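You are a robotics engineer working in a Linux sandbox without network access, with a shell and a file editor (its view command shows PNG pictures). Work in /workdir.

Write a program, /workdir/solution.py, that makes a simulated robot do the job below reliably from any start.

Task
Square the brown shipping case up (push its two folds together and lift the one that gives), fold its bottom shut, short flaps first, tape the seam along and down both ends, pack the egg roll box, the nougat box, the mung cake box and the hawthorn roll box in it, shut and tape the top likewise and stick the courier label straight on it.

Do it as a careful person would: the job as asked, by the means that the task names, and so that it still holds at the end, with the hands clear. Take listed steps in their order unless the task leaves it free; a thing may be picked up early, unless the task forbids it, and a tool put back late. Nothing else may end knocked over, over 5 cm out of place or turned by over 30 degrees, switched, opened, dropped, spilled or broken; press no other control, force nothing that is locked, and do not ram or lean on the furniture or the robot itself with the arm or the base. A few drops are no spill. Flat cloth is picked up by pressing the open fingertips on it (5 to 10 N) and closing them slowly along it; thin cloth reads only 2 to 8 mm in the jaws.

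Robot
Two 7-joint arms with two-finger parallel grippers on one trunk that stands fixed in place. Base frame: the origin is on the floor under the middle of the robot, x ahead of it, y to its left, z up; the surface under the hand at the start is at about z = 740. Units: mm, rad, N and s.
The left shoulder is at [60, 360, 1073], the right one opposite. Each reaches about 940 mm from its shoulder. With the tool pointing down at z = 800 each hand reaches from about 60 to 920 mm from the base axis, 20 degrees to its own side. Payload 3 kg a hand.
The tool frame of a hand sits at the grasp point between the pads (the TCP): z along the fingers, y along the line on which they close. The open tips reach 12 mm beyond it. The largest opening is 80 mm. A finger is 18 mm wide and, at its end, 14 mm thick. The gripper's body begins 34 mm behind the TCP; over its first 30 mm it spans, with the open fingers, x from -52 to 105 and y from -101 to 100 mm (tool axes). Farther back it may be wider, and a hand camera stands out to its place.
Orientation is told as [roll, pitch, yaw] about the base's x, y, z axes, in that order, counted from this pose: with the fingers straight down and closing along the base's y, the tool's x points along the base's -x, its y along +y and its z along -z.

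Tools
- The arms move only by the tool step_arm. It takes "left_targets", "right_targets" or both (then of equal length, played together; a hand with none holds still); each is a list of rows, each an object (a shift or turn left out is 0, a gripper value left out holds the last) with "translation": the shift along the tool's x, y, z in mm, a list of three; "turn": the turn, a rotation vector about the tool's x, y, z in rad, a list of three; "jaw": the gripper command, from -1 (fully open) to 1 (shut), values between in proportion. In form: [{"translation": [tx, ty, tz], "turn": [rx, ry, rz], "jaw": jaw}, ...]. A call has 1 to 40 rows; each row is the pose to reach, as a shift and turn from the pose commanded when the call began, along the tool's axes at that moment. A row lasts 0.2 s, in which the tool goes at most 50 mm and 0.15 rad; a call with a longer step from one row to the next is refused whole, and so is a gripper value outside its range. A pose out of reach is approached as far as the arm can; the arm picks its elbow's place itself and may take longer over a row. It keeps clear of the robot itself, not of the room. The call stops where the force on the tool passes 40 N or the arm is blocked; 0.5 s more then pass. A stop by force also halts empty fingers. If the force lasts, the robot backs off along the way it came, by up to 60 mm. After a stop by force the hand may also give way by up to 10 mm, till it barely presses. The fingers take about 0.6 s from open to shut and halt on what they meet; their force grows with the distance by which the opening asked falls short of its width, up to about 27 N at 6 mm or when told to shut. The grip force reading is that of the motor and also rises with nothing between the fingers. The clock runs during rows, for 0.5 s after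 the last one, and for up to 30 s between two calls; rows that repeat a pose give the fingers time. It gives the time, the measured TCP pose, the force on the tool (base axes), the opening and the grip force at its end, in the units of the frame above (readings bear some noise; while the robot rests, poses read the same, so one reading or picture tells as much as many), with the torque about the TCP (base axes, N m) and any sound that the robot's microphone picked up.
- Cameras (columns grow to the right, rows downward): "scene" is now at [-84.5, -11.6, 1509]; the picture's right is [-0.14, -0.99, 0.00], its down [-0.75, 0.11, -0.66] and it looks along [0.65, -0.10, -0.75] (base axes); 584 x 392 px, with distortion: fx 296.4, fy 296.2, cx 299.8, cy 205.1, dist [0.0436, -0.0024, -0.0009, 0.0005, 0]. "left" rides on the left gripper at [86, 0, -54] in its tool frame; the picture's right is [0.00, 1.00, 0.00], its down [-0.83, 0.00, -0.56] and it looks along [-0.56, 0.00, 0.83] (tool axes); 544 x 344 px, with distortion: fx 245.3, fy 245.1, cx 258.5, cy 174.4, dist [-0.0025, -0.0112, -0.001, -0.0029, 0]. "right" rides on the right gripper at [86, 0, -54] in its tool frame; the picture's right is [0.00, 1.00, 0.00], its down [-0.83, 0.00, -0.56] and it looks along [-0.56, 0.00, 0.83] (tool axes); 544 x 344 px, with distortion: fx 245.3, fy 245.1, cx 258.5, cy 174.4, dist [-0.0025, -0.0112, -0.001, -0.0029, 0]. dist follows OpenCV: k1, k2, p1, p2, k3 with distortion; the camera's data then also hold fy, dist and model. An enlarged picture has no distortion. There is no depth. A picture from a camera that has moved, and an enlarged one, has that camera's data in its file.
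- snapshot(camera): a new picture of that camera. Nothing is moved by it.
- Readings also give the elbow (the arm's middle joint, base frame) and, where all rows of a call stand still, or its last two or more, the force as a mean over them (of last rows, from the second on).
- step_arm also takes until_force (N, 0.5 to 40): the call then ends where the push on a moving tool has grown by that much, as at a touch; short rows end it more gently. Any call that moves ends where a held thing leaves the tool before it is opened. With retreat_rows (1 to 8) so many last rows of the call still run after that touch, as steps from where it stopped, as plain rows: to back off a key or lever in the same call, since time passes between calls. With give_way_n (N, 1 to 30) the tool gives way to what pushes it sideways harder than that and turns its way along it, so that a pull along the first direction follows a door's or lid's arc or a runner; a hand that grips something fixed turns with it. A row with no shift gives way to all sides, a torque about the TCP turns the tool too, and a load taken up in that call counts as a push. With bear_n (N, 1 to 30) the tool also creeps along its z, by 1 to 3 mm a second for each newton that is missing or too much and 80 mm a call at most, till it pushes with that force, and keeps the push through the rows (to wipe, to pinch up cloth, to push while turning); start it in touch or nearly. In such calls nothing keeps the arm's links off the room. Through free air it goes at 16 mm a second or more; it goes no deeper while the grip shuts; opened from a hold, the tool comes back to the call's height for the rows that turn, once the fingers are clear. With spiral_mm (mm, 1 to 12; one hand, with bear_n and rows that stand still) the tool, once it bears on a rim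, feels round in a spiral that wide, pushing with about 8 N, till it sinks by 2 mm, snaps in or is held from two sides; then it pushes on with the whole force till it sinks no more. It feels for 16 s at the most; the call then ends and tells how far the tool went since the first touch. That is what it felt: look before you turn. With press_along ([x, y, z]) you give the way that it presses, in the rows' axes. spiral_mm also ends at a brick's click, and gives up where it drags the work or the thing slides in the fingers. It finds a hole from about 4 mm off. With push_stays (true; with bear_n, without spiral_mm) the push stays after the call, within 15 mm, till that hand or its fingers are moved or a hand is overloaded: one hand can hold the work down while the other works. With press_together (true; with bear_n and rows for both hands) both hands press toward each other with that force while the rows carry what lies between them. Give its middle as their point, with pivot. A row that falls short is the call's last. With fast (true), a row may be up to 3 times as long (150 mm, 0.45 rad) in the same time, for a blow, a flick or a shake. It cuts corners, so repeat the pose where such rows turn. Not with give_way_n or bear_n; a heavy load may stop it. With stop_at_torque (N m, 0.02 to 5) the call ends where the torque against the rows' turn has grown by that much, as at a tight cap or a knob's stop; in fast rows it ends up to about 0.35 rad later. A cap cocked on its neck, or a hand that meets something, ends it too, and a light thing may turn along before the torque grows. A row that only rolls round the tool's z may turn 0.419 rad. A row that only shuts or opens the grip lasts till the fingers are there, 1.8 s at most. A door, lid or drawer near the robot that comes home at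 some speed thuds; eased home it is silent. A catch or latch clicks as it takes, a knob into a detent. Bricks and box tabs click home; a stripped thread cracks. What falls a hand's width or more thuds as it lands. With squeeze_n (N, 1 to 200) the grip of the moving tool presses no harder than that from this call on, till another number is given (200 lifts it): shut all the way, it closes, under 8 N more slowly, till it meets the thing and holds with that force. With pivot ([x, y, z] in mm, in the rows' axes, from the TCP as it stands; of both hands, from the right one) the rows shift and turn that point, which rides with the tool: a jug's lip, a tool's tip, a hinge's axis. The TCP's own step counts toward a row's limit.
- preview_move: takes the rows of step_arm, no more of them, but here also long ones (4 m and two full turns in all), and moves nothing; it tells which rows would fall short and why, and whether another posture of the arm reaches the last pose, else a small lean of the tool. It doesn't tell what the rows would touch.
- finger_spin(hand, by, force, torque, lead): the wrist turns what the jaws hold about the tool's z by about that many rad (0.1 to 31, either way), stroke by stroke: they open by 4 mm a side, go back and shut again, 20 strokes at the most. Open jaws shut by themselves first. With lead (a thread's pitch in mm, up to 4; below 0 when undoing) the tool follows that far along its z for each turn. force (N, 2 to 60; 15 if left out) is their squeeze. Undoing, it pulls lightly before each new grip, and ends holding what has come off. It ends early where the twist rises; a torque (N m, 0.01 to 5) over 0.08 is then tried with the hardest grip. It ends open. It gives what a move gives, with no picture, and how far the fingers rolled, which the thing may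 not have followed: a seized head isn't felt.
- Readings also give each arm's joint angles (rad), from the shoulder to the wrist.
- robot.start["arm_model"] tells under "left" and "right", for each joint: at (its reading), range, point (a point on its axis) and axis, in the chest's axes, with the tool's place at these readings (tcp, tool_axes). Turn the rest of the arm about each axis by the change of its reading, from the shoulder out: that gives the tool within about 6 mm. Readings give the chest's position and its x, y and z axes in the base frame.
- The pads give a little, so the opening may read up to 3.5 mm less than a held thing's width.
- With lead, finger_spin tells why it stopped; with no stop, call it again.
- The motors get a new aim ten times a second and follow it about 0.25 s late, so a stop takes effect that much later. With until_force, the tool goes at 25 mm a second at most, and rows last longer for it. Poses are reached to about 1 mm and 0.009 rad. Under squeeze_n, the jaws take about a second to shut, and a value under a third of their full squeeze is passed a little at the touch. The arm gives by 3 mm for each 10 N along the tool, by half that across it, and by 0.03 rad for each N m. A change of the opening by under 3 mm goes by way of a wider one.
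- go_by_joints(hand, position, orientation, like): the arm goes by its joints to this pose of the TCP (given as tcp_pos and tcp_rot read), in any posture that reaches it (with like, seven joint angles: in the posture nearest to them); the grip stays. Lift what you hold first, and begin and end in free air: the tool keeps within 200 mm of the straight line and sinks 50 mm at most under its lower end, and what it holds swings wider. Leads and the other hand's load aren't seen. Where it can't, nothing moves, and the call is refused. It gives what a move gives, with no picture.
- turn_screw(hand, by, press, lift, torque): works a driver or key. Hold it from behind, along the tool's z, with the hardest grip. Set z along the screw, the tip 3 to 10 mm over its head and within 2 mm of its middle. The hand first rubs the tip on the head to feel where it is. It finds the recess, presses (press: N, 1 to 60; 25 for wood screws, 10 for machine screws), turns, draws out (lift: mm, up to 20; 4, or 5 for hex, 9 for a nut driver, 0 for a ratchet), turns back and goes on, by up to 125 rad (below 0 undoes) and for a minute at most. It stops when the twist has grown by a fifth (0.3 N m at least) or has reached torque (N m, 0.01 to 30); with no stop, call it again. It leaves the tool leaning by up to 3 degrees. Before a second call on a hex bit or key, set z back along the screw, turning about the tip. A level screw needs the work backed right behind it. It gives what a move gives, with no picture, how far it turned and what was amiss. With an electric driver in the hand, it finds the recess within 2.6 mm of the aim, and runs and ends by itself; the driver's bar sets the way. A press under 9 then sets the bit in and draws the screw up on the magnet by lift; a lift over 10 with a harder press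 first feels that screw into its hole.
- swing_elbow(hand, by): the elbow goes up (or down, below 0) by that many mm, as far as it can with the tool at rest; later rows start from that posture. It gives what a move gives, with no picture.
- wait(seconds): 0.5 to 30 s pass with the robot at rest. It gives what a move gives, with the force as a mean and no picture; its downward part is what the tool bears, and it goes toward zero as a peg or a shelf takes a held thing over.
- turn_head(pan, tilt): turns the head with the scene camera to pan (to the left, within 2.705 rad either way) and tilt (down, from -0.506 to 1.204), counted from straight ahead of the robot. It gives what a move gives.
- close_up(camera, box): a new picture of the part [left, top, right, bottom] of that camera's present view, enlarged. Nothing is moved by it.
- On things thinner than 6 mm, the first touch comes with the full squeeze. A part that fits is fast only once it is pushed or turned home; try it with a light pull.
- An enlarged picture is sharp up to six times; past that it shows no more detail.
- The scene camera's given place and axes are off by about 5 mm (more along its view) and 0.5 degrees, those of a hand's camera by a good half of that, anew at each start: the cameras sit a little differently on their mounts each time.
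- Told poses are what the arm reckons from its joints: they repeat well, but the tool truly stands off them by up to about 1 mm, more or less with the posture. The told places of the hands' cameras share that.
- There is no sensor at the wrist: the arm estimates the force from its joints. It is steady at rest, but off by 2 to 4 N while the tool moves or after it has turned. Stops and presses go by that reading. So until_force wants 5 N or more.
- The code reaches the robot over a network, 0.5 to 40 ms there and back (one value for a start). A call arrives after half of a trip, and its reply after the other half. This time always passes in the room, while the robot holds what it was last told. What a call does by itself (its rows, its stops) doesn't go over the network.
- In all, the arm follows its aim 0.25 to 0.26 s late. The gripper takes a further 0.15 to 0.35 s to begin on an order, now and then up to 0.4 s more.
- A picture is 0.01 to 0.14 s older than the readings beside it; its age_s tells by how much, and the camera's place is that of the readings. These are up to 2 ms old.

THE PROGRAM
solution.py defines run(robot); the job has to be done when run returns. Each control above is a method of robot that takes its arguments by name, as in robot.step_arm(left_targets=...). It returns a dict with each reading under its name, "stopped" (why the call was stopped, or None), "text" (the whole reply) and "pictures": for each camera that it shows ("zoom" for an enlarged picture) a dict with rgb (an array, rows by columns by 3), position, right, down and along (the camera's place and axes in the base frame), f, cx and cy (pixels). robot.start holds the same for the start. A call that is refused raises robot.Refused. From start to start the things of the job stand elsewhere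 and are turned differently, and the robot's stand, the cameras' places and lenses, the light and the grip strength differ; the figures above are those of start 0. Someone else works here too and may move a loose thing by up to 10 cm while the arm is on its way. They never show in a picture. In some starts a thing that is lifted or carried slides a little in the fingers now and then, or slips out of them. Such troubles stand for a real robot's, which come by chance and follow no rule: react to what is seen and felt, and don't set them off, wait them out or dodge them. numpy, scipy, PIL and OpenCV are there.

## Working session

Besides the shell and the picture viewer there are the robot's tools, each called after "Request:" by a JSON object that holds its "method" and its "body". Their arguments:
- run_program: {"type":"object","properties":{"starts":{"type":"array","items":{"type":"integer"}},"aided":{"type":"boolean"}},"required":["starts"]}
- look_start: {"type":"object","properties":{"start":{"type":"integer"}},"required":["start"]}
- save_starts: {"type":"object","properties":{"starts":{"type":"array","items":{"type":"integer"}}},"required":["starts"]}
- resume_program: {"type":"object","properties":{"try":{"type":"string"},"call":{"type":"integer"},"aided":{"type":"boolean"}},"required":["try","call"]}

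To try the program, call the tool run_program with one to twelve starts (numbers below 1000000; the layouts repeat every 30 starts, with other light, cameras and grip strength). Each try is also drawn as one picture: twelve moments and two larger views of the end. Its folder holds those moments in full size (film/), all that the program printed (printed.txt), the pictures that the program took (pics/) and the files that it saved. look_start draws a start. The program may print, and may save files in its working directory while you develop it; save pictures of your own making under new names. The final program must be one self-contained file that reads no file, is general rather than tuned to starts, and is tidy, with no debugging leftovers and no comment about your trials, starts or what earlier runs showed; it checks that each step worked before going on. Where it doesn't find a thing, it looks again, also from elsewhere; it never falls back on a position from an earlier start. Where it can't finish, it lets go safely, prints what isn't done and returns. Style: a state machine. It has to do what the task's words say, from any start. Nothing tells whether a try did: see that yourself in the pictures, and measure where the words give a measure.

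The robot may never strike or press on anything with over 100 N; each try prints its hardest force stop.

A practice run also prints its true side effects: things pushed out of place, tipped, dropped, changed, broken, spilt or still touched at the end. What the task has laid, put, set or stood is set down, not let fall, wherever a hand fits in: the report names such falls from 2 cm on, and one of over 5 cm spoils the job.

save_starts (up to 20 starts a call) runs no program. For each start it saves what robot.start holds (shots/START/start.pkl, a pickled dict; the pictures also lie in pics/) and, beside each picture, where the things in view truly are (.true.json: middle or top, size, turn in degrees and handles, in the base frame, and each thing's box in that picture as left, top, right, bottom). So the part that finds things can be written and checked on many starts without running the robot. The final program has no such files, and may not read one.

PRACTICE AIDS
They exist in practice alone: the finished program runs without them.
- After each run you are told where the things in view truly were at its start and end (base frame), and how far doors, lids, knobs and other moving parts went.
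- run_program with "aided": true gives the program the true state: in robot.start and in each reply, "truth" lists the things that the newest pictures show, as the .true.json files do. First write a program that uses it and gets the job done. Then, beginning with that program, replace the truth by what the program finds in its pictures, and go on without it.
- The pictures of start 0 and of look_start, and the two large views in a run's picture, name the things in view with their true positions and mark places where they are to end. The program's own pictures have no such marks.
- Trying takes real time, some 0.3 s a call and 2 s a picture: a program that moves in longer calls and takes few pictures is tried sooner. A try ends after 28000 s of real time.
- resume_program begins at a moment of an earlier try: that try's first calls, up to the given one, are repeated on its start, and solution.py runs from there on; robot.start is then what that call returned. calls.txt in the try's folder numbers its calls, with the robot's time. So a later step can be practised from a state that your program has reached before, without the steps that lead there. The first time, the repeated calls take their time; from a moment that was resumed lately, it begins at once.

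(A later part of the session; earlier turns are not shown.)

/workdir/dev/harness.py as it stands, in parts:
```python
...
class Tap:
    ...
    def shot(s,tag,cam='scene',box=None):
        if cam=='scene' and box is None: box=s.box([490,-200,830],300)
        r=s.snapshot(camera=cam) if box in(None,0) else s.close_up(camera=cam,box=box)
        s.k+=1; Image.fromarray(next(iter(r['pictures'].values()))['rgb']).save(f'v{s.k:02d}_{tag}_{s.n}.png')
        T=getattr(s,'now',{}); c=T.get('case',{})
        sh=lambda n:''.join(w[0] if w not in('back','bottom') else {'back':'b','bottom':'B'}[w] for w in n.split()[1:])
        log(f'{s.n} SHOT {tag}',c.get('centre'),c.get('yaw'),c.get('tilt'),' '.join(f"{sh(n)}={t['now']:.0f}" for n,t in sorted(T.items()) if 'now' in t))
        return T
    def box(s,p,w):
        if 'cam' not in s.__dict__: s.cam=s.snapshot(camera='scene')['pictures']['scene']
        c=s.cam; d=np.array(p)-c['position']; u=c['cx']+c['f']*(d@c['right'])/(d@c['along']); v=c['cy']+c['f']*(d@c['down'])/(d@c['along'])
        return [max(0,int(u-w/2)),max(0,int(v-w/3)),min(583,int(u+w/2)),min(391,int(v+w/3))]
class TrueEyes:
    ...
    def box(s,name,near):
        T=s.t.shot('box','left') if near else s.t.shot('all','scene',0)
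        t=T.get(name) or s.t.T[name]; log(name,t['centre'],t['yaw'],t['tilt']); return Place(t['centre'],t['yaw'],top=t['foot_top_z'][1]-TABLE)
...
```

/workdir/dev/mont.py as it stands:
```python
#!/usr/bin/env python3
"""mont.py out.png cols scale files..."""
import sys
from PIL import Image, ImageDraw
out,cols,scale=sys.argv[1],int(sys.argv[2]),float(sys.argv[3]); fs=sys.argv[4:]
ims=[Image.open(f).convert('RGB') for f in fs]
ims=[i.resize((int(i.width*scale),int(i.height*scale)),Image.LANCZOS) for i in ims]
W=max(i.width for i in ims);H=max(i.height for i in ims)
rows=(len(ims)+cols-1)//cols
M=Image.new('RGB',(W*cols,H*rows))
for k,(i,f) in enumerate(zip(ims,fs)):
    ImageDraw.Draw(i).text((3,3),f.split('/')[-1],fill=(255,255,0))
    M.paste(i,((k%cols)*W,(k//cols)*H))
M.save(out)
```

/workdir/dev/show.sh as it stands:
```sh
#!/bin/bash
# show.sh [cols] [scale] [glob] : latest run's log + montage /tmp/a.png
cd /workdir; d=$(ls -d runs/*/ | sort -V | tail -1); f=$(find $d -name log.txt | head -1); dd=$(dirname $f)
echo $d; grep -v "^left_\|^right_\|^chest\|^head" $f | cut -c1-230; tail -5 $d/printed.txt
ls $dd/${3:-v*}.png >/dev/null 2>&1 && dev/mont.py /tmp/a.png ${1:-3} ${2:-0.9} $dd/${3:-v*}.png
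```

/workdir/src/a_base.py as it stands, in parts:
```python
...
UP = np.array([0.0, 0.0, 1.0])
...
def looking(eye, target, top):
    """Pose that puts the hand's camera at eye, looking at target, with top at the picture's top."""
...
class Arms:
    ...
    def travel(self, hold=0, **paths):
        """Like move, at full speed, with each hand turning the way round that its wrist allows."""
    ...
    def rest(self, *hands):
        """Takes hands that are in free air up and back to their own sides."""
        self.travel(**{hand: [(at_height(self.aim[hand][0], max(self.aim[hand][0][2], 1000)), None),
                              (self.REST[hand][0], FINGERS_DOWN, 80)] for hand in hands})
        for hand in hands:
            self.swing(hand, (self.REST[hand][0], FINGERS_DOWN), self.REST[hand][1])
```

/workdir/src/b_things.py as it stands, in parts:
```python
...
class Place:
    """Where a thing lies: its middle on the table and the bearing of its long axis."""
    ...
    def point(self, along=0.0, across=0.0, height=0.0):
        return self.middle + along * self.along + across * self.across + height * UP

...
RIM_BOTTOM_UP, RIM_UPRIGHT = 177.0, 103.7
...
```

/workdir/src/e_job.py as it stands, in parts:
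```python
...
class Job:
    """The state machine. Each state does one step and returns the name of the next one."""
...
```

```bash
cd /workdir && cat src/e_job.py dev/harness.py dev/b.sh dev/l.sh dev/x4.py
```

```text
# ---------------------------------------------------------------- the job

class Job:
    """The state machine. Each state does one step and returns the name of the next one."""

    def __init__(self, arms, eyes):
        self.arms = arms
        self.eyes = eyes
        self.gun_home = None
        self.gun = None
        self.case = None

    def begin(self):
        self.arms.rest(*HANDS)
        return "clear_gun"

    # ------------------------------------------------------------ the gun

    def clear_gun(self):
        """Lays the gun aside, where the hands will not meet it."""
        self.gun_home = self.gun = self.eyes.gun(None)
        self.pick_gun(20)
        self.arms.move(right=gun_grip(GUN_SPOT, 20), step=15)
        self.put_gun(GUN_SPOT)
        return "lay_out"

    def pick_gun(self, lift):
        arms = self.arms
        arms.travel(right=[gun_grip(self.gun, 220) + (60,), gun_grip(self.gun, 130)])
        self.gun = self.eyes.gun(self.gun)
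        arms.travel(right=gun_grip(self.gun, 60))
        arms.move(right=gun_grip(self.gun), step=15, hold=1)
        if not 18 < arms.grip("right", 0) < 26:
            raise Setback("the gun's handle is not in the fingers")
        arms.move(right=[gun_grip(self.gun, 20), gun_grip(self.gun, lift)], step=20)

    def put_gun(self, place):
        arms = self.arms
        arms.move(right=gun_grip(place, 20), step=30)
        arms.move(right=gun_grip(place), step=4, hold=2)
        arms.grip("right", 60)
        self.gun = place
        arms.move(right=gun_grip(place, 150))
        arms.rest("right")

    # ------------------------------------------------------------ squaring

    def lay_out(self):
        """Slides the flat case to the middle of the table."""
        arms = self.arms

        def over(place, height):
            return place.point(height=height), tool_axes(-UP, -place.across), 80

        for _ in range(4):
            blank = self.eyes.blank()
            if blank.is_at(BLANK_SPOT, 12, 3):
                self.case = blank
                return "square"
            arms.travel(right=[over(blank, 220), over(blank, 36)], hold=2)
            if not arms.move(right=over(blank, 16), step=2, feel=6):
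                raise Setback("the fingers did not meet the flat case")
            height = arms.aim["right"][0][2] - TABLE - 3
            arms.move(right=over(blank, height), step=2, hold=1)
            # Card turns under the fingers only while it slides, so the hand stirs as it turns.
            twist = BLANK_SPOT.angle - blank.angle
            loops = int(abs(twist) / 10 + 0.8)
            way = [Place(blank.middle + (BLANK_SPOT.middle - blank.middle) * k + 14 * (heading(360 * loops * k) - heading(0)),
                         blank.angle + twist * k) for k in np.linspace(0, 1, 8 * loops + 2)]
            arms.move(right=[over(place, height) for place in way], step=14, hold=2)
            arms.move(right=over(BLANK_SPOT, 120), step=20)
            arms.rest("right")
        raise Setback("the flat case does not stay where it is put")

    def square(self):
        """Pushes the two folds together, lifts the right one and bends the case past square so that it stays."""
        arms, case = self.arms, self.case
        right, away = case.along, case.across
        left_fold, hinge = case.point(-185), case.point(35)

        def spoke(angle):
            return right * cos(angle) + UP * sin(angle)

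        def stop(angle, squeeze):
            tilt = np.interp(angle, [24, 45], [4, 21])
            axes = tool_axes(leaning(-right, tilt), right)
            height = 18 * sin(tilt) + np.interp(angle, [12, 24, 45], [2.4, 3.4, 4.0])
            return left_fold + (squeeze + np.interp(angle, [20, 45], [0, 3])) * right + height * UP - axes @ [8, 0, 12], axes

        def brace(angle, press, shift):
            axes = tool_axes(leaning(-right, np.interp(angle, [20, 90], [6, 58])), right)
            wall = left_fold + CARD * UP + 22 * spoke(angle) + (CARD - press) * spoke(angle + 90)
            return wall + shift * right - axes @ [8, 0, 12], axes

        def lift(angle, squeeze):
            axes = tool_axes(leaning(right, -5), -right)
            fold = hinge + CARD * UP + 150 * spoke(angle) + CARD * spoke(angle - 90)
            return fold - squeeze * right - axes @ [8, 0, np.interp(angle, [2, 30], [9, 4])], axes

        def cradle(angle, squeeze, lower, shift):
            axes = tool_axes(-spoke(83), -away)
            fold = hinge + CARD * UP + 150 * spoke(angle) + (shift + np.interp(angle, [0, 90, 180], [0, CARD, 0])) * right
            p = fold - (squeeze + 0.5) * right - (4.7 + lower) * UP - axes @ [0, -40, 12]
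            upright = tool_axes(-spoke(np.interp(angle, [100, 125], [83, 91])), -away)
            return p + (axes - upright) @ [0, 47, 12], upright

        def squeezing(steps, **pace):
            arms.move(left=[stop(a, s) for a, s in steps], right=[lift(a, s) for a, s in steps], hold=2, **pace)

        beside = {"left": stop(2, -10), "right": lift(2, -10)}
        arms.travel(**{hand: [(p + 200 * UP, axes, 40), (p + 60 * UP, axes)] for hand, (p, axes) in beside.items()})
        arms.move(**beside, step=20, hold=2)
        squeezing([(2, 3), (2, 8), (4, 8), (6, 8), (8, 8), (11, 8)], step=3)
        squeezing([(15, 5), (20, 3), (25, 2), (30, 1)], step=5)
        gave = (arms.force("right") - arms.force("left")) @ right / 2 < 16
        if not gave:
            squeezing([(20, 1), (10, 3), (2, 2), (2, -10)], step=5)
            raise Setback("the fold did not give")
        squeezing([(35, 1), (40, 1), (45, 1)], step=5)
        back = [(40, 1), (30, 0), (20, 0), (15, -4), (15, -15)]
        arms.move(left=[stop(a, 0) for a, _ in back], right=[lift(a, s) for a, s in back], step=8, hold=2)

        def shift(angle):
            return np.interp(angle, [20, 85], [0, 60])

        # The inner finger presses the top wall down a little, which brings the fold to the outer finger's pad.
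        p, axes = cradle(9, -12, 5, 0)
        arms.move(right=[arms.shifted("right", 60 * UP, 80), (p + 70 * UP, axes), (p + 25 * UP, axes)],
                  left=[arms.shifted("left", 25 * UP - 4 * right), brace(9, -20, 0), brace(9, -10, 0)])
        arms.move(right=(p, axes), left=brace(9, 2.5, 0), step=6, hold=1)
        steps = [(9, 3), (14, 4), (20, 3)] + [(a, 1) for a in range(25, 91, 5)]
        arms.move(left=[brace(a, 3, shift(a) + np.interp(a, [9, 20, 60], [0, 2, 0])) for a, s in steps],
                  right=[cradle(a, s, np.interp(a, [65, 85], [5, 7]), shift(a)) for a, s in steps],
                  step=6, twist=3.5, hold=2)
        arms.move(left=[arms.shifted("left", -d * right + z * UP) for d, z in ((4, 0), (8, 0), (14, 0), (30, 8), (70, 150))], step=20)
        arms.move(right=[cradle(a, 0, 7 if a <= 120 else 5, 60) for a in (*range(95, 131, 5), 133)],
                  step=6, twist=3.5, hold=2)
        arms.move(right=[cradle(a, 0, np.interp(a, [100, 160], [-4, 4]), 60) for a in range(130, 99, -5)],
                  step=6, twist=3.5, hold=2)
        arms.move(right=[arms.shifted("right", 30 * right + 30 * UP), arms.shifted("right", 100 * right + 60 * UP)], step=10)
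        arms.rest(*HANDS)
        return "stand"

    # ------------------------------------------------------------ turning the case

    def stand(self):
        """Takes the lying case between both hands and stands it bottom up."""
        arms = self.arms
        tube = self.eyes.tube()
        start = tube.point(75 * cos(tube.opening), 0, 78)
        high, end = CASE_SPOT.point(height=170), CASE_SPOT.point(height=126)

        def poses(middle, roll, half=108):
            angle = tube.angle + (CASE_SPOT.angle - tube.angle) * roll / 90
            grip = turn(heading(angle), -roll) @ (35 * UP - 22 * heading(angle + 90))
            return clamp_poses(middle + grip, angle, roll - 45, 22, half)

        arms.travel(**both([poses(start + 150 * UP, 0, 170), poses(start, 0, 135)]))
        arms.move(**poses(start, 0), step=5, hold=3)
        low = start + 30 * UP
        arms.move(**both([poses(low + (high - low) * min(1, roll / 45), roll) for roll in range(0, 91, 15)]),
                  step=20, twist=6)
        arms.move(**both([poses(end + 8 * UP, 90), poses(end, 90)]), step=8, hold=2)
        arms.move(**both([poses(end, 90, 118), poses(end, 90, 140)]), step=10)
        self.leave_ends()
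        return "shut_bottom"

    def leave_ends(self):
        arms = self.arms
        arms.move(left=[arms.shifted("left", 100 * UP - 30 * CASE_SPOT.along)],
                  right=[arms.shifted("right", 60 * UP + 130 * CASE_SPOT.across + 20 * CASE_SPOT.along)])
        arms.rest(*HANDS)

    def turn_over(self):
        """Turns the case from bottom up to upright."""
        arms = self.arms
        case = self.eyes.case(RIM_BOTTOM_UP, "shut")
        start, high, end = case.point(height=106), np.array([495, -160, 920.0]), CASE_SPOT.point(height=69.5)

        def poses(point, angle, roll, half=109):
            return clamp_poses(point, angle, roll, np.interp(roll, [-180, -135, -90, -45, 0], [-45, -30, 0, 20, 25]), half)

        near = poses(start, case.angle, -180, 135)
        arms.travel(left=[(near["left"][0] + 170 * UP - 40 * case.along, *near["left"][1:]), near["left"]],
                    right=[(near["right"][0] + 90 * UP + 130 * case.across + 25 * case.along, *near["right"][1:]), near["right"]])
        arms.move(**poses(start, case.angle, -180), step=4, hold=3)
        arms.move(**both([poses(start + 30 * UP, case.angle, -180)] + [poses(high, -100, roll) for roll in range(-165, 1, 15)]
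                         + [poses(end + 40 * UP, CASE_SPOT.angle, 0), poses(end + 6 * UP, CASE_SPOT.angle, 0)]),
                  step=15, twist=5.5)
        arms.move(**poses(end, CASE_SPOT.angle, 0), step=3, hold=2)
        arms.move(**both([poses(end, CASE_SPOT.angle, 0, 118), poses(end + 10 * UP, CASE_SPOT.angle, 0, 140)]), step=10)
        self.leave_ends()
        return "open_top"

    # ------------------------------------------------------------ flaps

    def spread_long_flaps(self, case, angle):
        """Bends both long flaps outward at once, so that the case is not pushed away."""
        arms = self.arms
        arms.travel(**{hand: [(case.point(0, SIDE[hand] * 170, case.rim + 190), *spread_long(case, hand, 0)[1:]),
                              spread_long(case, hand, 0, 10, 70)] for hand in HANDS})
        arms.move(**{hand: [spread_long(case, hand, 0, 10)] + [spread_long(case, hand, -a) for a in np.linspace(0, angle, 10)]
                     for hand in HANDS}, step=8, hold=2)
        arms.move(**{hand: [spread_long(case, hand, -angle * share) for share in (0.8, 0.55, 0.35)]
                     + [spread_long(case, hand, -angle * 0.35, above=90)] for hand in HANDS}, step=15)

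    def open_top(self):
        """Spreads the four top flaps, to let a hand in."""
        arms = self.arms
        case = self.eyes.case(RIM_UPRIGHT, "open")
        self.spread_long_flaps(case, 90)
        arms.travel(**{hand: [(case.point(SIDE[hand] * 100, SIDE[hand] * 110, case.rim + 150), None),
                              at_short(case, hand, 0, -1, 10, 60)] for hand in HANDS})
        arms.move(**{hand: [at_short(case, hand, 0, -1, 10)] + [at_short(case, hand, -a, -1) for a in range(0, 66, 13)]
                     for hand in HANDS}, step=8, hold=2)
        arms.move(**{hand: [at_short(case, hand, -a, -1) for a in (45, 30, 18)] + [at_short(case, hand, -18, -1, above=70)]
                     for hand in HANDS}, step=15)
        arms.move(right=arms.shifted("right", 120 * case.across + 30 * UP))
        arms.rest(*HANDS)
        return "pack"

    def shut_bottom(self):
        self.case = self.eyes.case(RIM_BOTTOM_UP, "open")
        self.spread_long_flaps(self.case, 65)
        self.fold_flaps(self.case, 0, -34, 120)
        return "tape_bottom"

    def shut_top(self):
        self.case = self.eyes.case(RIM_UPRIGHT, "spread")
        self.fold_flaps(self.case, -32, -45, 110)
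        return "tape_top"

    def fold_flaps(self, case, short_from, long_from, short_to):
        """Folds the short flaps, then the long ones, and leaves the left hand holding all of them down."""
        arms = self.arms
        arms.travel(**{hand: [(case.point(SIDE[hand] * 150, SIDE[hand] * 60, case.rim + 170), at_short(case, hand, 0, 1)[1]),
                              at_short(case, hand, short_from, 1, 14, 60)] for hand in HANDS})
        angles = np.linspace(short_from, short_to, 13)
        arms.move(**{hand: [at_short(case, hand, short_from, 1, 10)] + [at_short(case, hand, a, 1) for a in angles]
                     for hand in HANDS}, step=9, hold=2)
        arms.move(**{hand: [at_short(case, hand, a, 1) for a in (105, 90, 75, 60, 45)] + [at_short(case, hand, 45, 1, above=70)]
                     for hand in HANDS}, step=15)

        def on_short_flaps(height, gap=80):
            return hold_top(case, height - SHORT_FLAP_DROP, 0, -58, tilt=0)[:2] + (gap,)

        aside = [520, -420, 1090], tool_axes(-UP, case.across)
        arms.travel(right=[arms.shifted("right", 120 * case.across + 20 * UP), aside])
        arms.swing("right", aside, [-1.0, 0.5, 1.2, 2.2, -0.5, 1.2, -2.0])
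        arms.travel(left=[on_short_flaps(110), on_short_flaps(55)])
        arms.move(left=[on_short_flaps(38), on_short_flaps(28, 72), on_short_flaps(18, 66), on_short_flaps(-4, 62)],
                  step=5, hold=2)
        arms.travel(right=[fold_long(case, "right", long_from, 15, 70), fold_long(case, "right", long_from, 10)])
        angles = np.linspace(long_from, 88, 12)
        arms.move(right=[fold_long(case, "right", a) for a in angles] + [fold_long(case, "right", 90, -2.5)], step=8, hold=2)

        arms.move(left=[arms.shifted("left", 115 * UP - 28 * case.across, 80), fold_long(case, "left", long_from, 15, 70),
                        fold_long(case, "left", long_from, 10)], step=25)
        arms.move(left=[fold_long(case, "left", a) for a in angles], step=8)
        pivot = np.array([-2.0, -21.0])
        arms.move(left=[hold_top(case, 0, *(pivot + 47 * np.array([cos(yaw), sin(yaw)])), yaw) for yaw in range(0, 27, 13)],
                  twist=4)
        arms.move(left=arms.shifted("left", -4 * UP), step=2, hold=2)
        self.tap.shot('pivot')
        arms.move(right=[arms.shifted("right", 30 * UP + 20 * case.across), arms.shifted("right", 120 * UP + 130 * case.across)],
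                  step=20)
        arms.rest("right")

    # ------------------------------------------------------------ taping

    def tape_bottom(self):
        self.tape(GUN_SPOT)
        return "turn_over"

    def tape_top(self):
        self.tape(GUN_SPOT)
        return "label"

    def tape(self, gun_place):
        """Runs the gun up one end, along the seam and down the other end, and cuts the tape there."""
        arms = self.arms
        case = self.case = self.eyes.case(self.case.rim, "held")
        self.pick_gun(250)
        level = tool_axes(-UP, -case.across)
        waiting = gun_pose(case, -165, 1100 - TABLE - case.rim - ROLLER_REACH, 0)
        halfway = [620, -300, 1080], level
        arms.travel(right=halfway)
        arms.swing("right", halfway, [-1.24, 0.87, 1.71, 1.93, -0.87, 1.44, 1.22])
        arms.travel(right=[(waiting[0], None), waiting])

        reach = ROLLER_REACH

        def run(*steps, step=5):
            """Takes the roller through places and tells the upward force and the torque on the gun at the last one."""
            arms.move(right=[gun_pose(case, *place, reach) for place in steps], step=step, twist=4.5, hold=3)
            return arms.force("right")[2], arms.torque("right") @ case.across

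        run((-150, -50, 0), (-136, -50, 0), step=20)
        arms.sounds.clear()
        for wall in np.arange(-130, -108, 1.5):
            run((wall, -50, 0))
            if "rip" in arms.sounds:
                break
        else:
            raise Setback("the tape did not take")
        edge = wall + 7
        run((wall, -2, 0), step=3)
        free, _ = run((wall, 8, 0), (wall + 3, 15, 3), (edge + 6, 18, 10), (edge + 14, 17, 10), step=4)
        for top in np.arange(15, 2, -1.0):
            if run((edge + 14, top, 10))[0] > free + 8:
                break
        else:
            raise Setback("the roller did not meet the flaps")
        reach += top - 10
        run((-45, 10, 10))
        arms.move(left=[arms.shifted("left", 18 * UP), hold_top(case, 15, 10, -62, tilt=32), hold_top(case, 4, 10, -62, tilt=32)],
                  step=15)
        arms.move(left=hold_top(case, -4, 10, -62, tilt=32), step=2, hold=3)
        end = edge + 223
        run((0, 10, 10))
        run((end - 5, 10, 10))
        _, free = run((end + 3, 10, 10), (end + 14, 9, 10), (end + 19, 4, 20), (end + 20, 0, 58), (end + 20, -14, 58), step=8)
        for wall in np.arange(end + 16, end - 2, -1.5):
            if run((wall, -14, 58))[1] < free - 0.45:
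                break
        else:
            raise Setback("the roller did not meet the far end")
        run((wall, -54, 58), step=4)
        arms.sounds.clear()
        for lean in (50, 44, 38, 32, 26):
            run((wall + 2 + max(0, 41 - lean) * 0.45, -54, lean))
            if "snap" in arms.sounds:
                break
        else:
            raise Setback("the tape was not cut")
        arms.move(right=[gun_pose(case, 160, -40, lean), gun_pose(case, 170, 40, 26)],
                  left=[arms.shifted("left", 60 * UP), arms.shifted("left", 100 * UP - 120 * case.across)], step=20)
        arms.rest("left")
        arms.travel(right=[gun_pose(case, 0, 80, 0), waiting, (None, level), halfway, gun_grip(gun_place, 250)])
        self.put_gun(gun_place)

    # ------------------------------------------------------------ packing

    def pack(self):
        arms = self.arms
        case = self.eyes.case(RIM_UPRIGHT, "spread")
        for name, (height, along, lean, beneath) in BOXES.items():
            box = self.eyes.box(name, None)

            def over(box, above):
                camera = heading(wrap(box.angle - 100, 180) + 100)
                return box.point(height=box.top - 2 + above), tool_axes(leaning(-camera, 15), camera)

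            arms.travel(left=[over(box, 220) + (62,), over(box, 110)])
            box = self.eyes.box(name, box)
            arms.travel(left=over(box, 45))
            arms.move(left=over(box, 0), step=15, hold=1)
            if not 42 < arms.grip("left", 0) < 52:
                raise Setback(f"the {name} is not in the fingers")
            arms.move(left=[over(box, 20), over(box, 200)], step=25)
            tip = turn(case.across, lean)
            axes = tip @ tool_axes(leaning(case.across, 15), -case.across)
            middle = case.point(along, 0, 10 + beneath + height / 2 * cos(lean) + 24 * abs(sin(lean)))
            p = middle + tip @ UP * (height / 2 - 2)
            arms.travel(left=(at_height(p, 990), axes))
            arms.move(left=(p + 60 * UP, axes), step=20)
            arms.move(left=(p, axes), step=6, hold=2)
            arms.grip("left", 56)
            arms.move(left=[(p + 50 * UP, axes), (at_height(p, 990), axes)], step=15)
        arms.rest("left")
        return "shut_top"

    def label(self):
        return None


# ======================= dev harness
from PIL import Image
np.set_printoptions(precision=1,suppress=True,linewidth=200)
_log=open('log.txt','w')
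def log(*a): print(*a,file=_log,flush=True)
import traceback,sys
class Tap:
    """counts and logs calls"""
    def __init__(s,robot,base): s.r=robot; s.n=base; s.start=robot.start; s.Refused=robot.Refused; s.T={}; s.k=0
    def __getattr__(s,name):
        def f(**kw):
            r=getattr(s.r,name)(**kw); s.n+=1
            fr=[x for x in traceback.extract_stack() if x.name not in('f','call','_play','move','travel','swing','grip','run','<module>','squeezing')][-1]
            if 'left_tcp_pos' in r:
                hs=[h for h in HANDS if h+'_targets' in kw or kw.get('hand')==h]
                t=' '.join(f"{h[0].upper()}{np.array(r[h+'_tcp_pos'])} F{np.array(r.get(h+'_mean force') or r[h+'_force']).round()} g{r[h+'_finger_gap']:.0f} q{np.array(r[h+'_joint angles'])}" for h in hs)
                if 'tape' in fr.name: t+=f" Tb{np.array(r['right_torque'])@CASE_SPOT.across*1000:.0f} g{r['right_finger_gap']}"
                x=r.get('heard') or ''
                if r['stopped']: x+=' STOP '+r['stopped'][:100]
                if 'out of reach' in r['text']: x+=' REACH '+[l for l in r['text'].split('\n') if 'out of reach' in l][0][:170]
                log(f"{s.n} {fr.name}",' '.join(t.split()),x)
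            if 'truth' in r and 'pictures' in r and r['pictures']:
                s.now={t['name'].replace('brown shipping ',''):t for t in r['truth']}; s.T.update(s.now)
            return r
        return f
    def shot(s,tag,cam='scene',box=None):
        if cam=='scene' and box is None: box=s.box([490,-200,830],300)
        r=s.snapshot(camera=cam) if box in(None,0) else s.close_up(camera=cam,box=box)
        s.k+=1; Image.fromarray(next(iter(r['pictures'].values()))['rgb']).save(f'v{s.k:02d}_{tag}_{s.n}.png')
        T=getattr(s,'now',{}); c=T.get('case',{})
        sh=lambda n:''.join(w[0] if w not in('back','bottom') else {'back':'b','bottom':'B'}[w] for w in n.split()[1:])
        log(f'{s.n} SHOT {tag}',c.get('centre'),c.get('yaw'),c.get('tilt'),' '.join(f"{sh(n)}={t['now']:.0f}" for n,t in sorted(T.items()) if 'now' in t))
        return T
    def box(s,p,w):
        if 'cam' not in s.__dict__: s.cam=s.snapshot(camera='scene')['pictures']['scene']
        c=s.cam; d=np.array(p)-c['position']; u=c['cx']+c['f']*(d@c['right'])/(d@c['along']); v=c['cy']+c['f']*(d@c['down'])/(d@c['along'])
        return [max(0,int(u-w/2)),max(0,int(v-w/3)),min(583,int(u+w/2)),min(391,int(v+w/3))]
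class TrueEyes:
    def __init__(s,tap): s.t=tap
    def gun(s,near):
        T=s.t.shot('gun','right') if near else s.t.shot('all','scene',0)
        t=T.get('red tape gun') or s.t.shot('gunr','right').get('red tape gun')
        if t is None: log('NO GUN'); return near or Place([520,-500],-10)
        p=Place(t['centre'],t['yaw']); p=Place(p.point(37.8,5.6),t['yaw']); log('gun',p.middle,p.angle,t['tilt']); return p
    def blank(s):
        t=s.t.shot('blank')['case']; return Place(Place(t['centre'],t['yaw']).point(73.5),t['yaw'])
    def opening(s,case):
        T=s.t.shot('opening'); return T['case left wall']['now']
    def tube(s):
        T=s.t.shot('tube'); t=T['case']; return Place(t['centre'],t['yaw'],opening=180-T['case back wall']['now'] if 'case back wall' in T else T['case left wall']['now'])
    def case(s,rim,kind):
        T=s.t.shot(kind); t=T.get('case') or s.t.T['case']; sh=next((T[n]['now'] for n in('case left wall','case right wall') if n in T),87.5)
        p=Place(t['centre'],t['yaw']); sg=1 if rim>150 else -1
        p=Place(p.point(75*cos(sh),sg*76.75),t['yaw'],rim=rim); log('case',p.middle,p.angle); return p
    def box(s,name,near):
        T=s.t.shot('box','left') if near else s.t.shot('all','scene',0)
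        t=T.get(name) or s.t.T[name]; log(name,t['centre'],t['yaw'],t['tilt']); return Place(t['centre'],t['yaw'],top=t['foot_top_z'][1]-TABLE)
def run(robot):
    tap=Tap(robot,BASE)
    if 'left_tcp_pos' not in robot.start: tap.start=tap.wait(seconds=.5)
    job=Job(Arms(tap),TrueEyes(tap)); job.gun=GUN_SPOT; job.tap=tap; state=FIRST
    setup(job)
    try:
        while state and state!=LAST:
            log('==',state,'from call',tap.n); state=getattr(job,state)()
        log('== end at call',tap.n)
    except Exception: log(traceback.format_exc())
    tap.shot('end')
def setup(job): pass
def probe(job,tag,**paths):
    """preview a move; log the first complaint"""
    a=job.arms; kw={}
    for h,path in paths.items():
        o,own=a.aim[h]
        kw[h+'_targets']=[{'translation':(own.T@(p[0]-o)).tolist(),'turn':Rotation.from_matrix(own.T@p[1]).as_rotvec().tolist()} for p in path]
    r=job.tap.preview_move(**kw); log('PROBE',tag,' '.join(r['text'].split())[:260])
#!/bin/bash
# b.sh FIRST LAST BASE [extra.py] : dev build
cd /workdir; cat src/*.py dev/harness.py $4 > solution.py; echo "FIRST,LAST,BASE='$1','$2',$3" >> solution.py; python3 -m py_compile solution.py && rm -rf __pycache__
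#!/bin/bash
# compact log of the latest run
cd /workdir; dev/show.sh ${1:-3} ${2:-0.9} $3 | sed 's/ q\[[^]]*\]//g; s/\.[0-9]\?\([] ]\)/\1/g; s/\[ /[/g; s/stopped in row/row/; s/the force on the tool//' | cut -c1-150 | grep -v " rest \|^  *[~^]*$\|^    \|^  File.*\(_play\|in move\|in run\)"; date +%T
def setup(job): job.case=Place([484,-163],-121,rim=RIM_UPRIGHT); job.arms.aim['left']=(job.arms.aim['left'][0]-[0,0,3.3],job.arms.aim['left'][1])
```

```bash
cd /workdir && ls runs | tail -3; ls runs/058_start0 runs/058_start0/film runs/058_start0/pics; dev/l.sh 3 0.9 | tail -40
```

```text
056_start0
057_start0
058_start0
runs/058_start0:
calls.txt
film
film.png
log.txt
pics
printed.txt
solution.py
v01_held_218.png
v02_gun_220.png
v03_end_267.png

runs/058_start0/film:
00_537s.png
01_537s.png
02_542s.png
03_542s.png
04_571s.png
05_571s.png
06_601s.png
07_601s.png
08_634s.png
09_634s.png
10_656s.png
11_656s.png

runs/058_start0/pics:
268_scene.json
268_scene.png
269_zoom.json
269_zoom.png
271_right.json
271_right.png
321_zoom.json
321_zoom.png
226 tape R[619 -300 1080] F[2 2 -7] g22 Tb-241 g21 
227 tape R[587 4 1102] F[0 5 -6] g22 Tb-250 g21 
228 tape R[572 -19 974] F[0 5 -4] g22 Tb-149 g21 
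229 tape R[568 -24 974] F[0 4 -4] g22 Tb-229 g21 
230 tape R[568 -25 974] F[-0 3 -4] g22 Tb-191 g21 
231 tape R[567 -27 974] F[0 4 -3] g22 Tb-219 g21 
232 tape R[567 -28 974] F[1 5 -4] g22 Tb75 g21 
233 tape R[565 -29 974] F[1 8 -5] g22 Tb239 g21 
234 tape R[565 -30 974] F[1 8 -4] g22 Tb387 g21 
235 tape R[564 -31 974] F[2 8 -4] g22 Tb601 g22 rip
236 tape R[564 -31 1022] F[1 7 -5] g22 Tb505 g22 rip
237 tape R[537 -78 1044] F[1 4 -4] g22 Tb-200 g21 
238 tape R[537 -77 1042] F[-0 4 -4] g22 Tb-230 g21 
239 tape R[536 -77 1042 ] F[0 5 -5] g22 Tb-267 g21 
240 tape R[537 -77 1040] F[0 4 -5] g22 Tb-266 g21 
241 tape R[537 -77 1039] F[-0 5 -3] g22 Tb-279 g21 
242 tape R[536 -77 1039] F[-1 4 2] g22 Tb-250 g21 rip
243 tape R[536 -77 1039] F[-1 4 2] g22 Tb-252 g21 
244 tape R[537 -77 1039] F[-2 4 4] g22 Tb-362 g21 
245 tape R[508 -124 1039] F[1 5 7] g22 Tb32 g21 rip, rip
246 tape L[426 -140 861] F[1 0 3] g80 Tb-134 g21 
247 tape L[427 -139 859] F[-1 2 14] g80 Tb-131 g21 
248 tape R[485 -163 1039] F[1 6 7] g22 Tb-55 g21 rip, rip
249 tape R[432 -252 1039] F[1 6 8] g22 Tb-48 g21 rip, rip, rip
250 tape R[349 -389 953] F[-1 2 -3] g22 Tb-281 g22 
251 tape R[351 -386 953] F[-2 -0 -4] g22 Tb-563 g22 
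252 tape R[352 -385 952] F[-2 -2 -2] g22 Tb-851 g22 rip
253 tape R[352 -385 913] F[-3 -1 -3] g22 Tb-863 g22 rip, snap, rip
254 tape R[361 -370 930] F[-1 -0 -4] g22 Tb-593 g22 
255 tape R[368 -357 942] F[-1 0 -4] g22 Tb-501 g22 
256 tape R[376 -345 951] F[-1 1 -4] g22 Tb-451 g22 snap
257 tape L[324 -79 953] F[0 -0 1] g80 R[373 -352 1060] F[0 2 -3] g22 Tb-362 g22 
260 tape R[455 -634 1019] F[0 1 -6] g22 Tb-317 g21 
261 put_gun R[456 -633 789] F[1 -0 -5] g22 
262 put_gun R[456 -634 770 ] F[1 -0 -4] g22 
263 put_gun R[456 -634 768] F[0 -1 -2] g60 
264 put_gun R[456 -634 918 ] F[1 1 -2] g60 
== end at call 266
267 SHOT end [553.0, -201.0, 792] -121 90 btf=90 bw=92 ftf=90 ltf=90 rtf=90 rw=88
12:15:28
```

View /workdir/runs/058_start0/film.png

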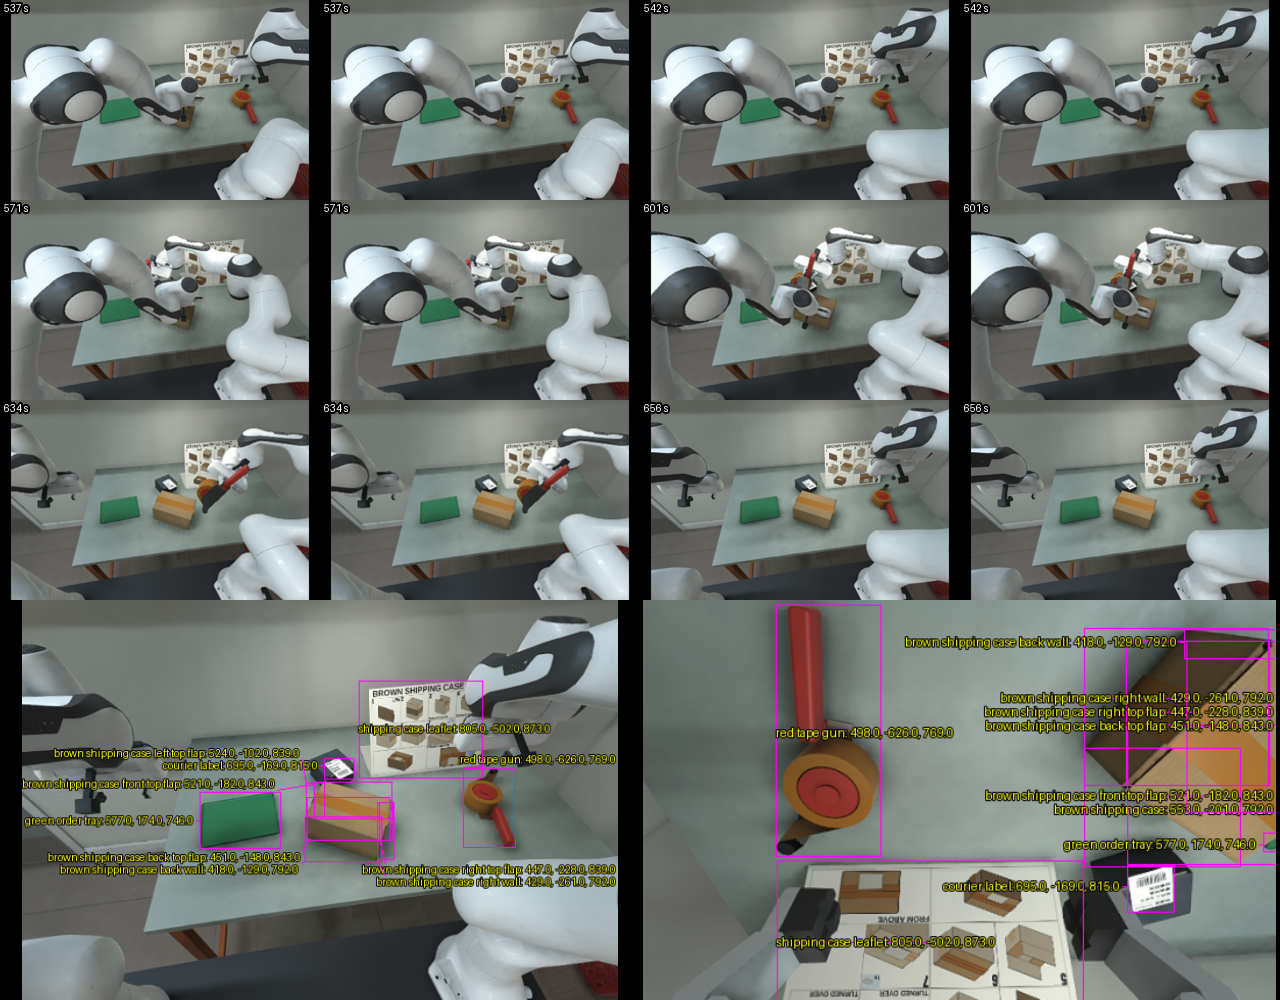

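```bash
cd /workdir
cat > dev/x5.py <<'E'
def trial(job):
    a=job.arms; t=job.tap
    case=Place([485.5,-165],-121,rim=RIM_UPRIGHT)
    t.shot('c','scene',t.box([485,-165,800],110))
    t.shot('f','scene',t.box([700,-170,800],100))
    a.travel(left=looking(np.array([600,90,930.]),case.point(-112,0,60),UP)); t.shot('endL','left',[160,90,380,250])
    a.travel(left=looking(np.array([560,-60,990.]),[690,-170,810],UP)); t.shot('labL','left',[150,90,370,250])
    a.rest('left')
    a.travel(right=looking(np.array([380,-420,950.]),case.point(112,0,60),np.array([1,0,0.]))); t.shot('endR','right',[160,90,380,250])
    a.rest('right')
Job.trial=trial
E
dev/b.sh trial none 266 dev/x5.py; cat dev/show.sh
```

```text
#!/bin/bash
# show.sh [cols] [scale] [glob] : latest run's log + montage /tmp/a.png
cd /workdir; d=$(ls -d runs/*/ | sort -V | tail -1); f=$(find $d -name log.txt | head -1); dd=$(dirname $f)
echo $d; grep -v "^left_\|^right_\|^chest\|^head" $f | cut -c1-230; tail -5 $d/printed.txt
ls $dd/${3:-v*}.png >/dev/null 2>&1 && dev/mont.py /tmp/a.png ${1:-3} ${2:-0.9} $dd/${3:-v*}.png
```

Request:
{"method": "resume_program", "body": {"try": "058_start0", "call": 266, "aided": true}}

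```text
start 0: the program ran to its end; ended at 671 s after 8 calls; force stops 0; side effects: none; picture: runs/059_start0/film.png
truly, at the start (base frame, mm): brown shipping case middle [445.0, -214.0, 742.0], turned -74.0 degrees; egg roll box middle [613.0, 237.0, 767.0], turned -82.0 degrees; brown shipping case inside top [402.0, -226.0, 818.0], turned -74.0 degrees; nougat box middle [530.0, 229.0, 763.0], turned -87.0 degrees; mung cake box middle [624.0, 119.0, 765.0], turned -88.0 degrees; hawthorn roll box middle [541.0, 111.0, 766.0], turned -83.0 degrees; courier label middle [695.0, -169.0, 815.0], turned -65.0 degrees; brown shipping case back wall middle [485.0, -358.0, 751.0], turned to 178.0 degrees (shut 90.0, open 0.0); brown shipping case back top flap middle [571.0, -334.0, 751.0], turned to 0.0 degrees (shut 90.0, open 0.0); brown shipping case back bottom flap middle [399.0, -382.0, 751.0], turned to 0.0 degrees (shut 90.0, open 0.0); green order tray middle [577.0, 174.0, 746.0], turned -175.0 degrees; brown shipping case front top flap middle [530.0, -190.0, 742.0], turned to 0.0 degrees (shut 90.0, open 0.0); brown shipping case left wall middle [435.0, -180.0, 748.0], turned to 2.0 degrees (shut 90.0, open 0.0); brown shipping case front bottom flap middle [359.0, -237.0, 742.0], turned to 0.0 degrees (shut 90.0, open 0.0); brown shipping case left top flap middle [517.0, -157.0, 748.0], turned to 0.0 degrees (shut 90.0, open 0.0); brown shipping case left bottom flap middle [354.0, -202.0, 748.0], turned to 0.0 degrees (shut 90.0, open 0.0)
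truly, at the end (base frame, mm): brown shipping case middle [553.0, -201.0, 792.0], turned -121.0 degrees; courier label middle [695.0, -169.0, 815.0], turned -65.0 degrees; brown shipping case left top flap middle [524.0, -102.0, 839.0], turned to 89.9 degrees (shut 90.0, open 0.0); brown shipping case left wall middle [542.0, -68.0, 792.0], turned to 87.5 degrees (shut 90.0, open 0.0); brown shipping case front top flap middle [521.0, -182.0, 843.0], turned to 90.2 degrees (shut 90.0, open 0.0); brown shipping case back top flap middle [451.0, -148.0, 843.0], turned to 90.2 degrees (shut 90.0, open 0.0); label feeder middle [729.0, -152.0, 777.0], turned -65.0 degrees; brown shipping case back wall middle [418.0, -129.0, 792.0], turned to 92.5 degrees (shut 90.0, open 0.0); brown shipping case right top flap middle [447.0, -228.0, 839.0], turned to 89.9 degrees (shut 90.0, open 0.0); green order tray middle [577.0, 174.0, 746.0], turned -175.0 degrees; brown shipping case right wall middle [429.0, -261.0, 792.0], turned to 87.5 degrees (shut 90.0, open 0.0); red tape gun middle [498.0, -626.0, 769.0], turned -12.0 degrees; shipping case leaflet middle [805.0, -502.0, 873.0], turned -89.0 degrees
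truly, parts that move: brown shipping case back wall turns from 90 (shut) to 0 (open) degrees: 178 at the start, 92.5 to 178 on the way, 92.5 at the end; brown shipping case back top flap turns from 90 (shut) to 0 (open) degrees: 0 at the start, 0 to 90.3 on the way, 90.2 at the end; brown shipping case back bottom flap turns from 90 (shut) to 0 (open) degrees: 0 at the start, 0 to 90 on the way, 90 at the end; brown shipping case front top flap turns from 90 (shut) to 0 (open) degrees: 0 at the start, 0 to 90.3 on the way, 90.2 at the end; brown shipping case left wall turns from 90 (shut) to 0 (open) degrees: 2 at the start, 2 to 87.5 on the way, 87.5 at the end; brown shipping case front bottom flap turns from 90 (shut) to 0 (open) degrees: 0 at the start, 0 to 0 on the way, 0 at the end; brown shipping case left top flap turns from 90 (shut) to 0 (open) degrees: 0 at the start, 0 to 90 on the way, 89.9 at the end; brown shipping case left bottom flap turns from 90 (shut) to 0 (open) degrees: 0 at the start, 0 to 89.7 on the way, 89.7 at the end
```

```bash
cd /workdir && dev/l.sh 3 0.8 | tail -12
```

```text
269 SHOT f [553.0, -201.0, 792] -121 90 btf=90 bw=92 ftf=90 ltf=90 rtf=90 rw=88
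270 trial L[583 44 840] F[2 0 2] g80 
271 SHOT endL [553.0, -201.0, 792] -121 90 btf=90 bw=92 ftf=90 lBf=90 ltf=90 lw=88 rtf=90 rw=88
272 trial L[584 -13 865] F[-2 3 2] g80 
273 trial L[586 -53 883] F[1 0 -0] g80  REACH left hand out of reach, approached as far as the arm can: row 17 (row 17: joint 5, 7 at its end (1 is at
Traceback (most recent call last):
  File "solution.py", line 815, in trial
  File "solution.py", line 169, in travel
<run_path>.Setback: a move was cut short (out of reach)

274 SHOT end [553.0, -201.0, 792] -121 90 btf=90 bw=92 ftf=90 ltf=90 lw=88 rtf=90 rw=88
12:25:32
```

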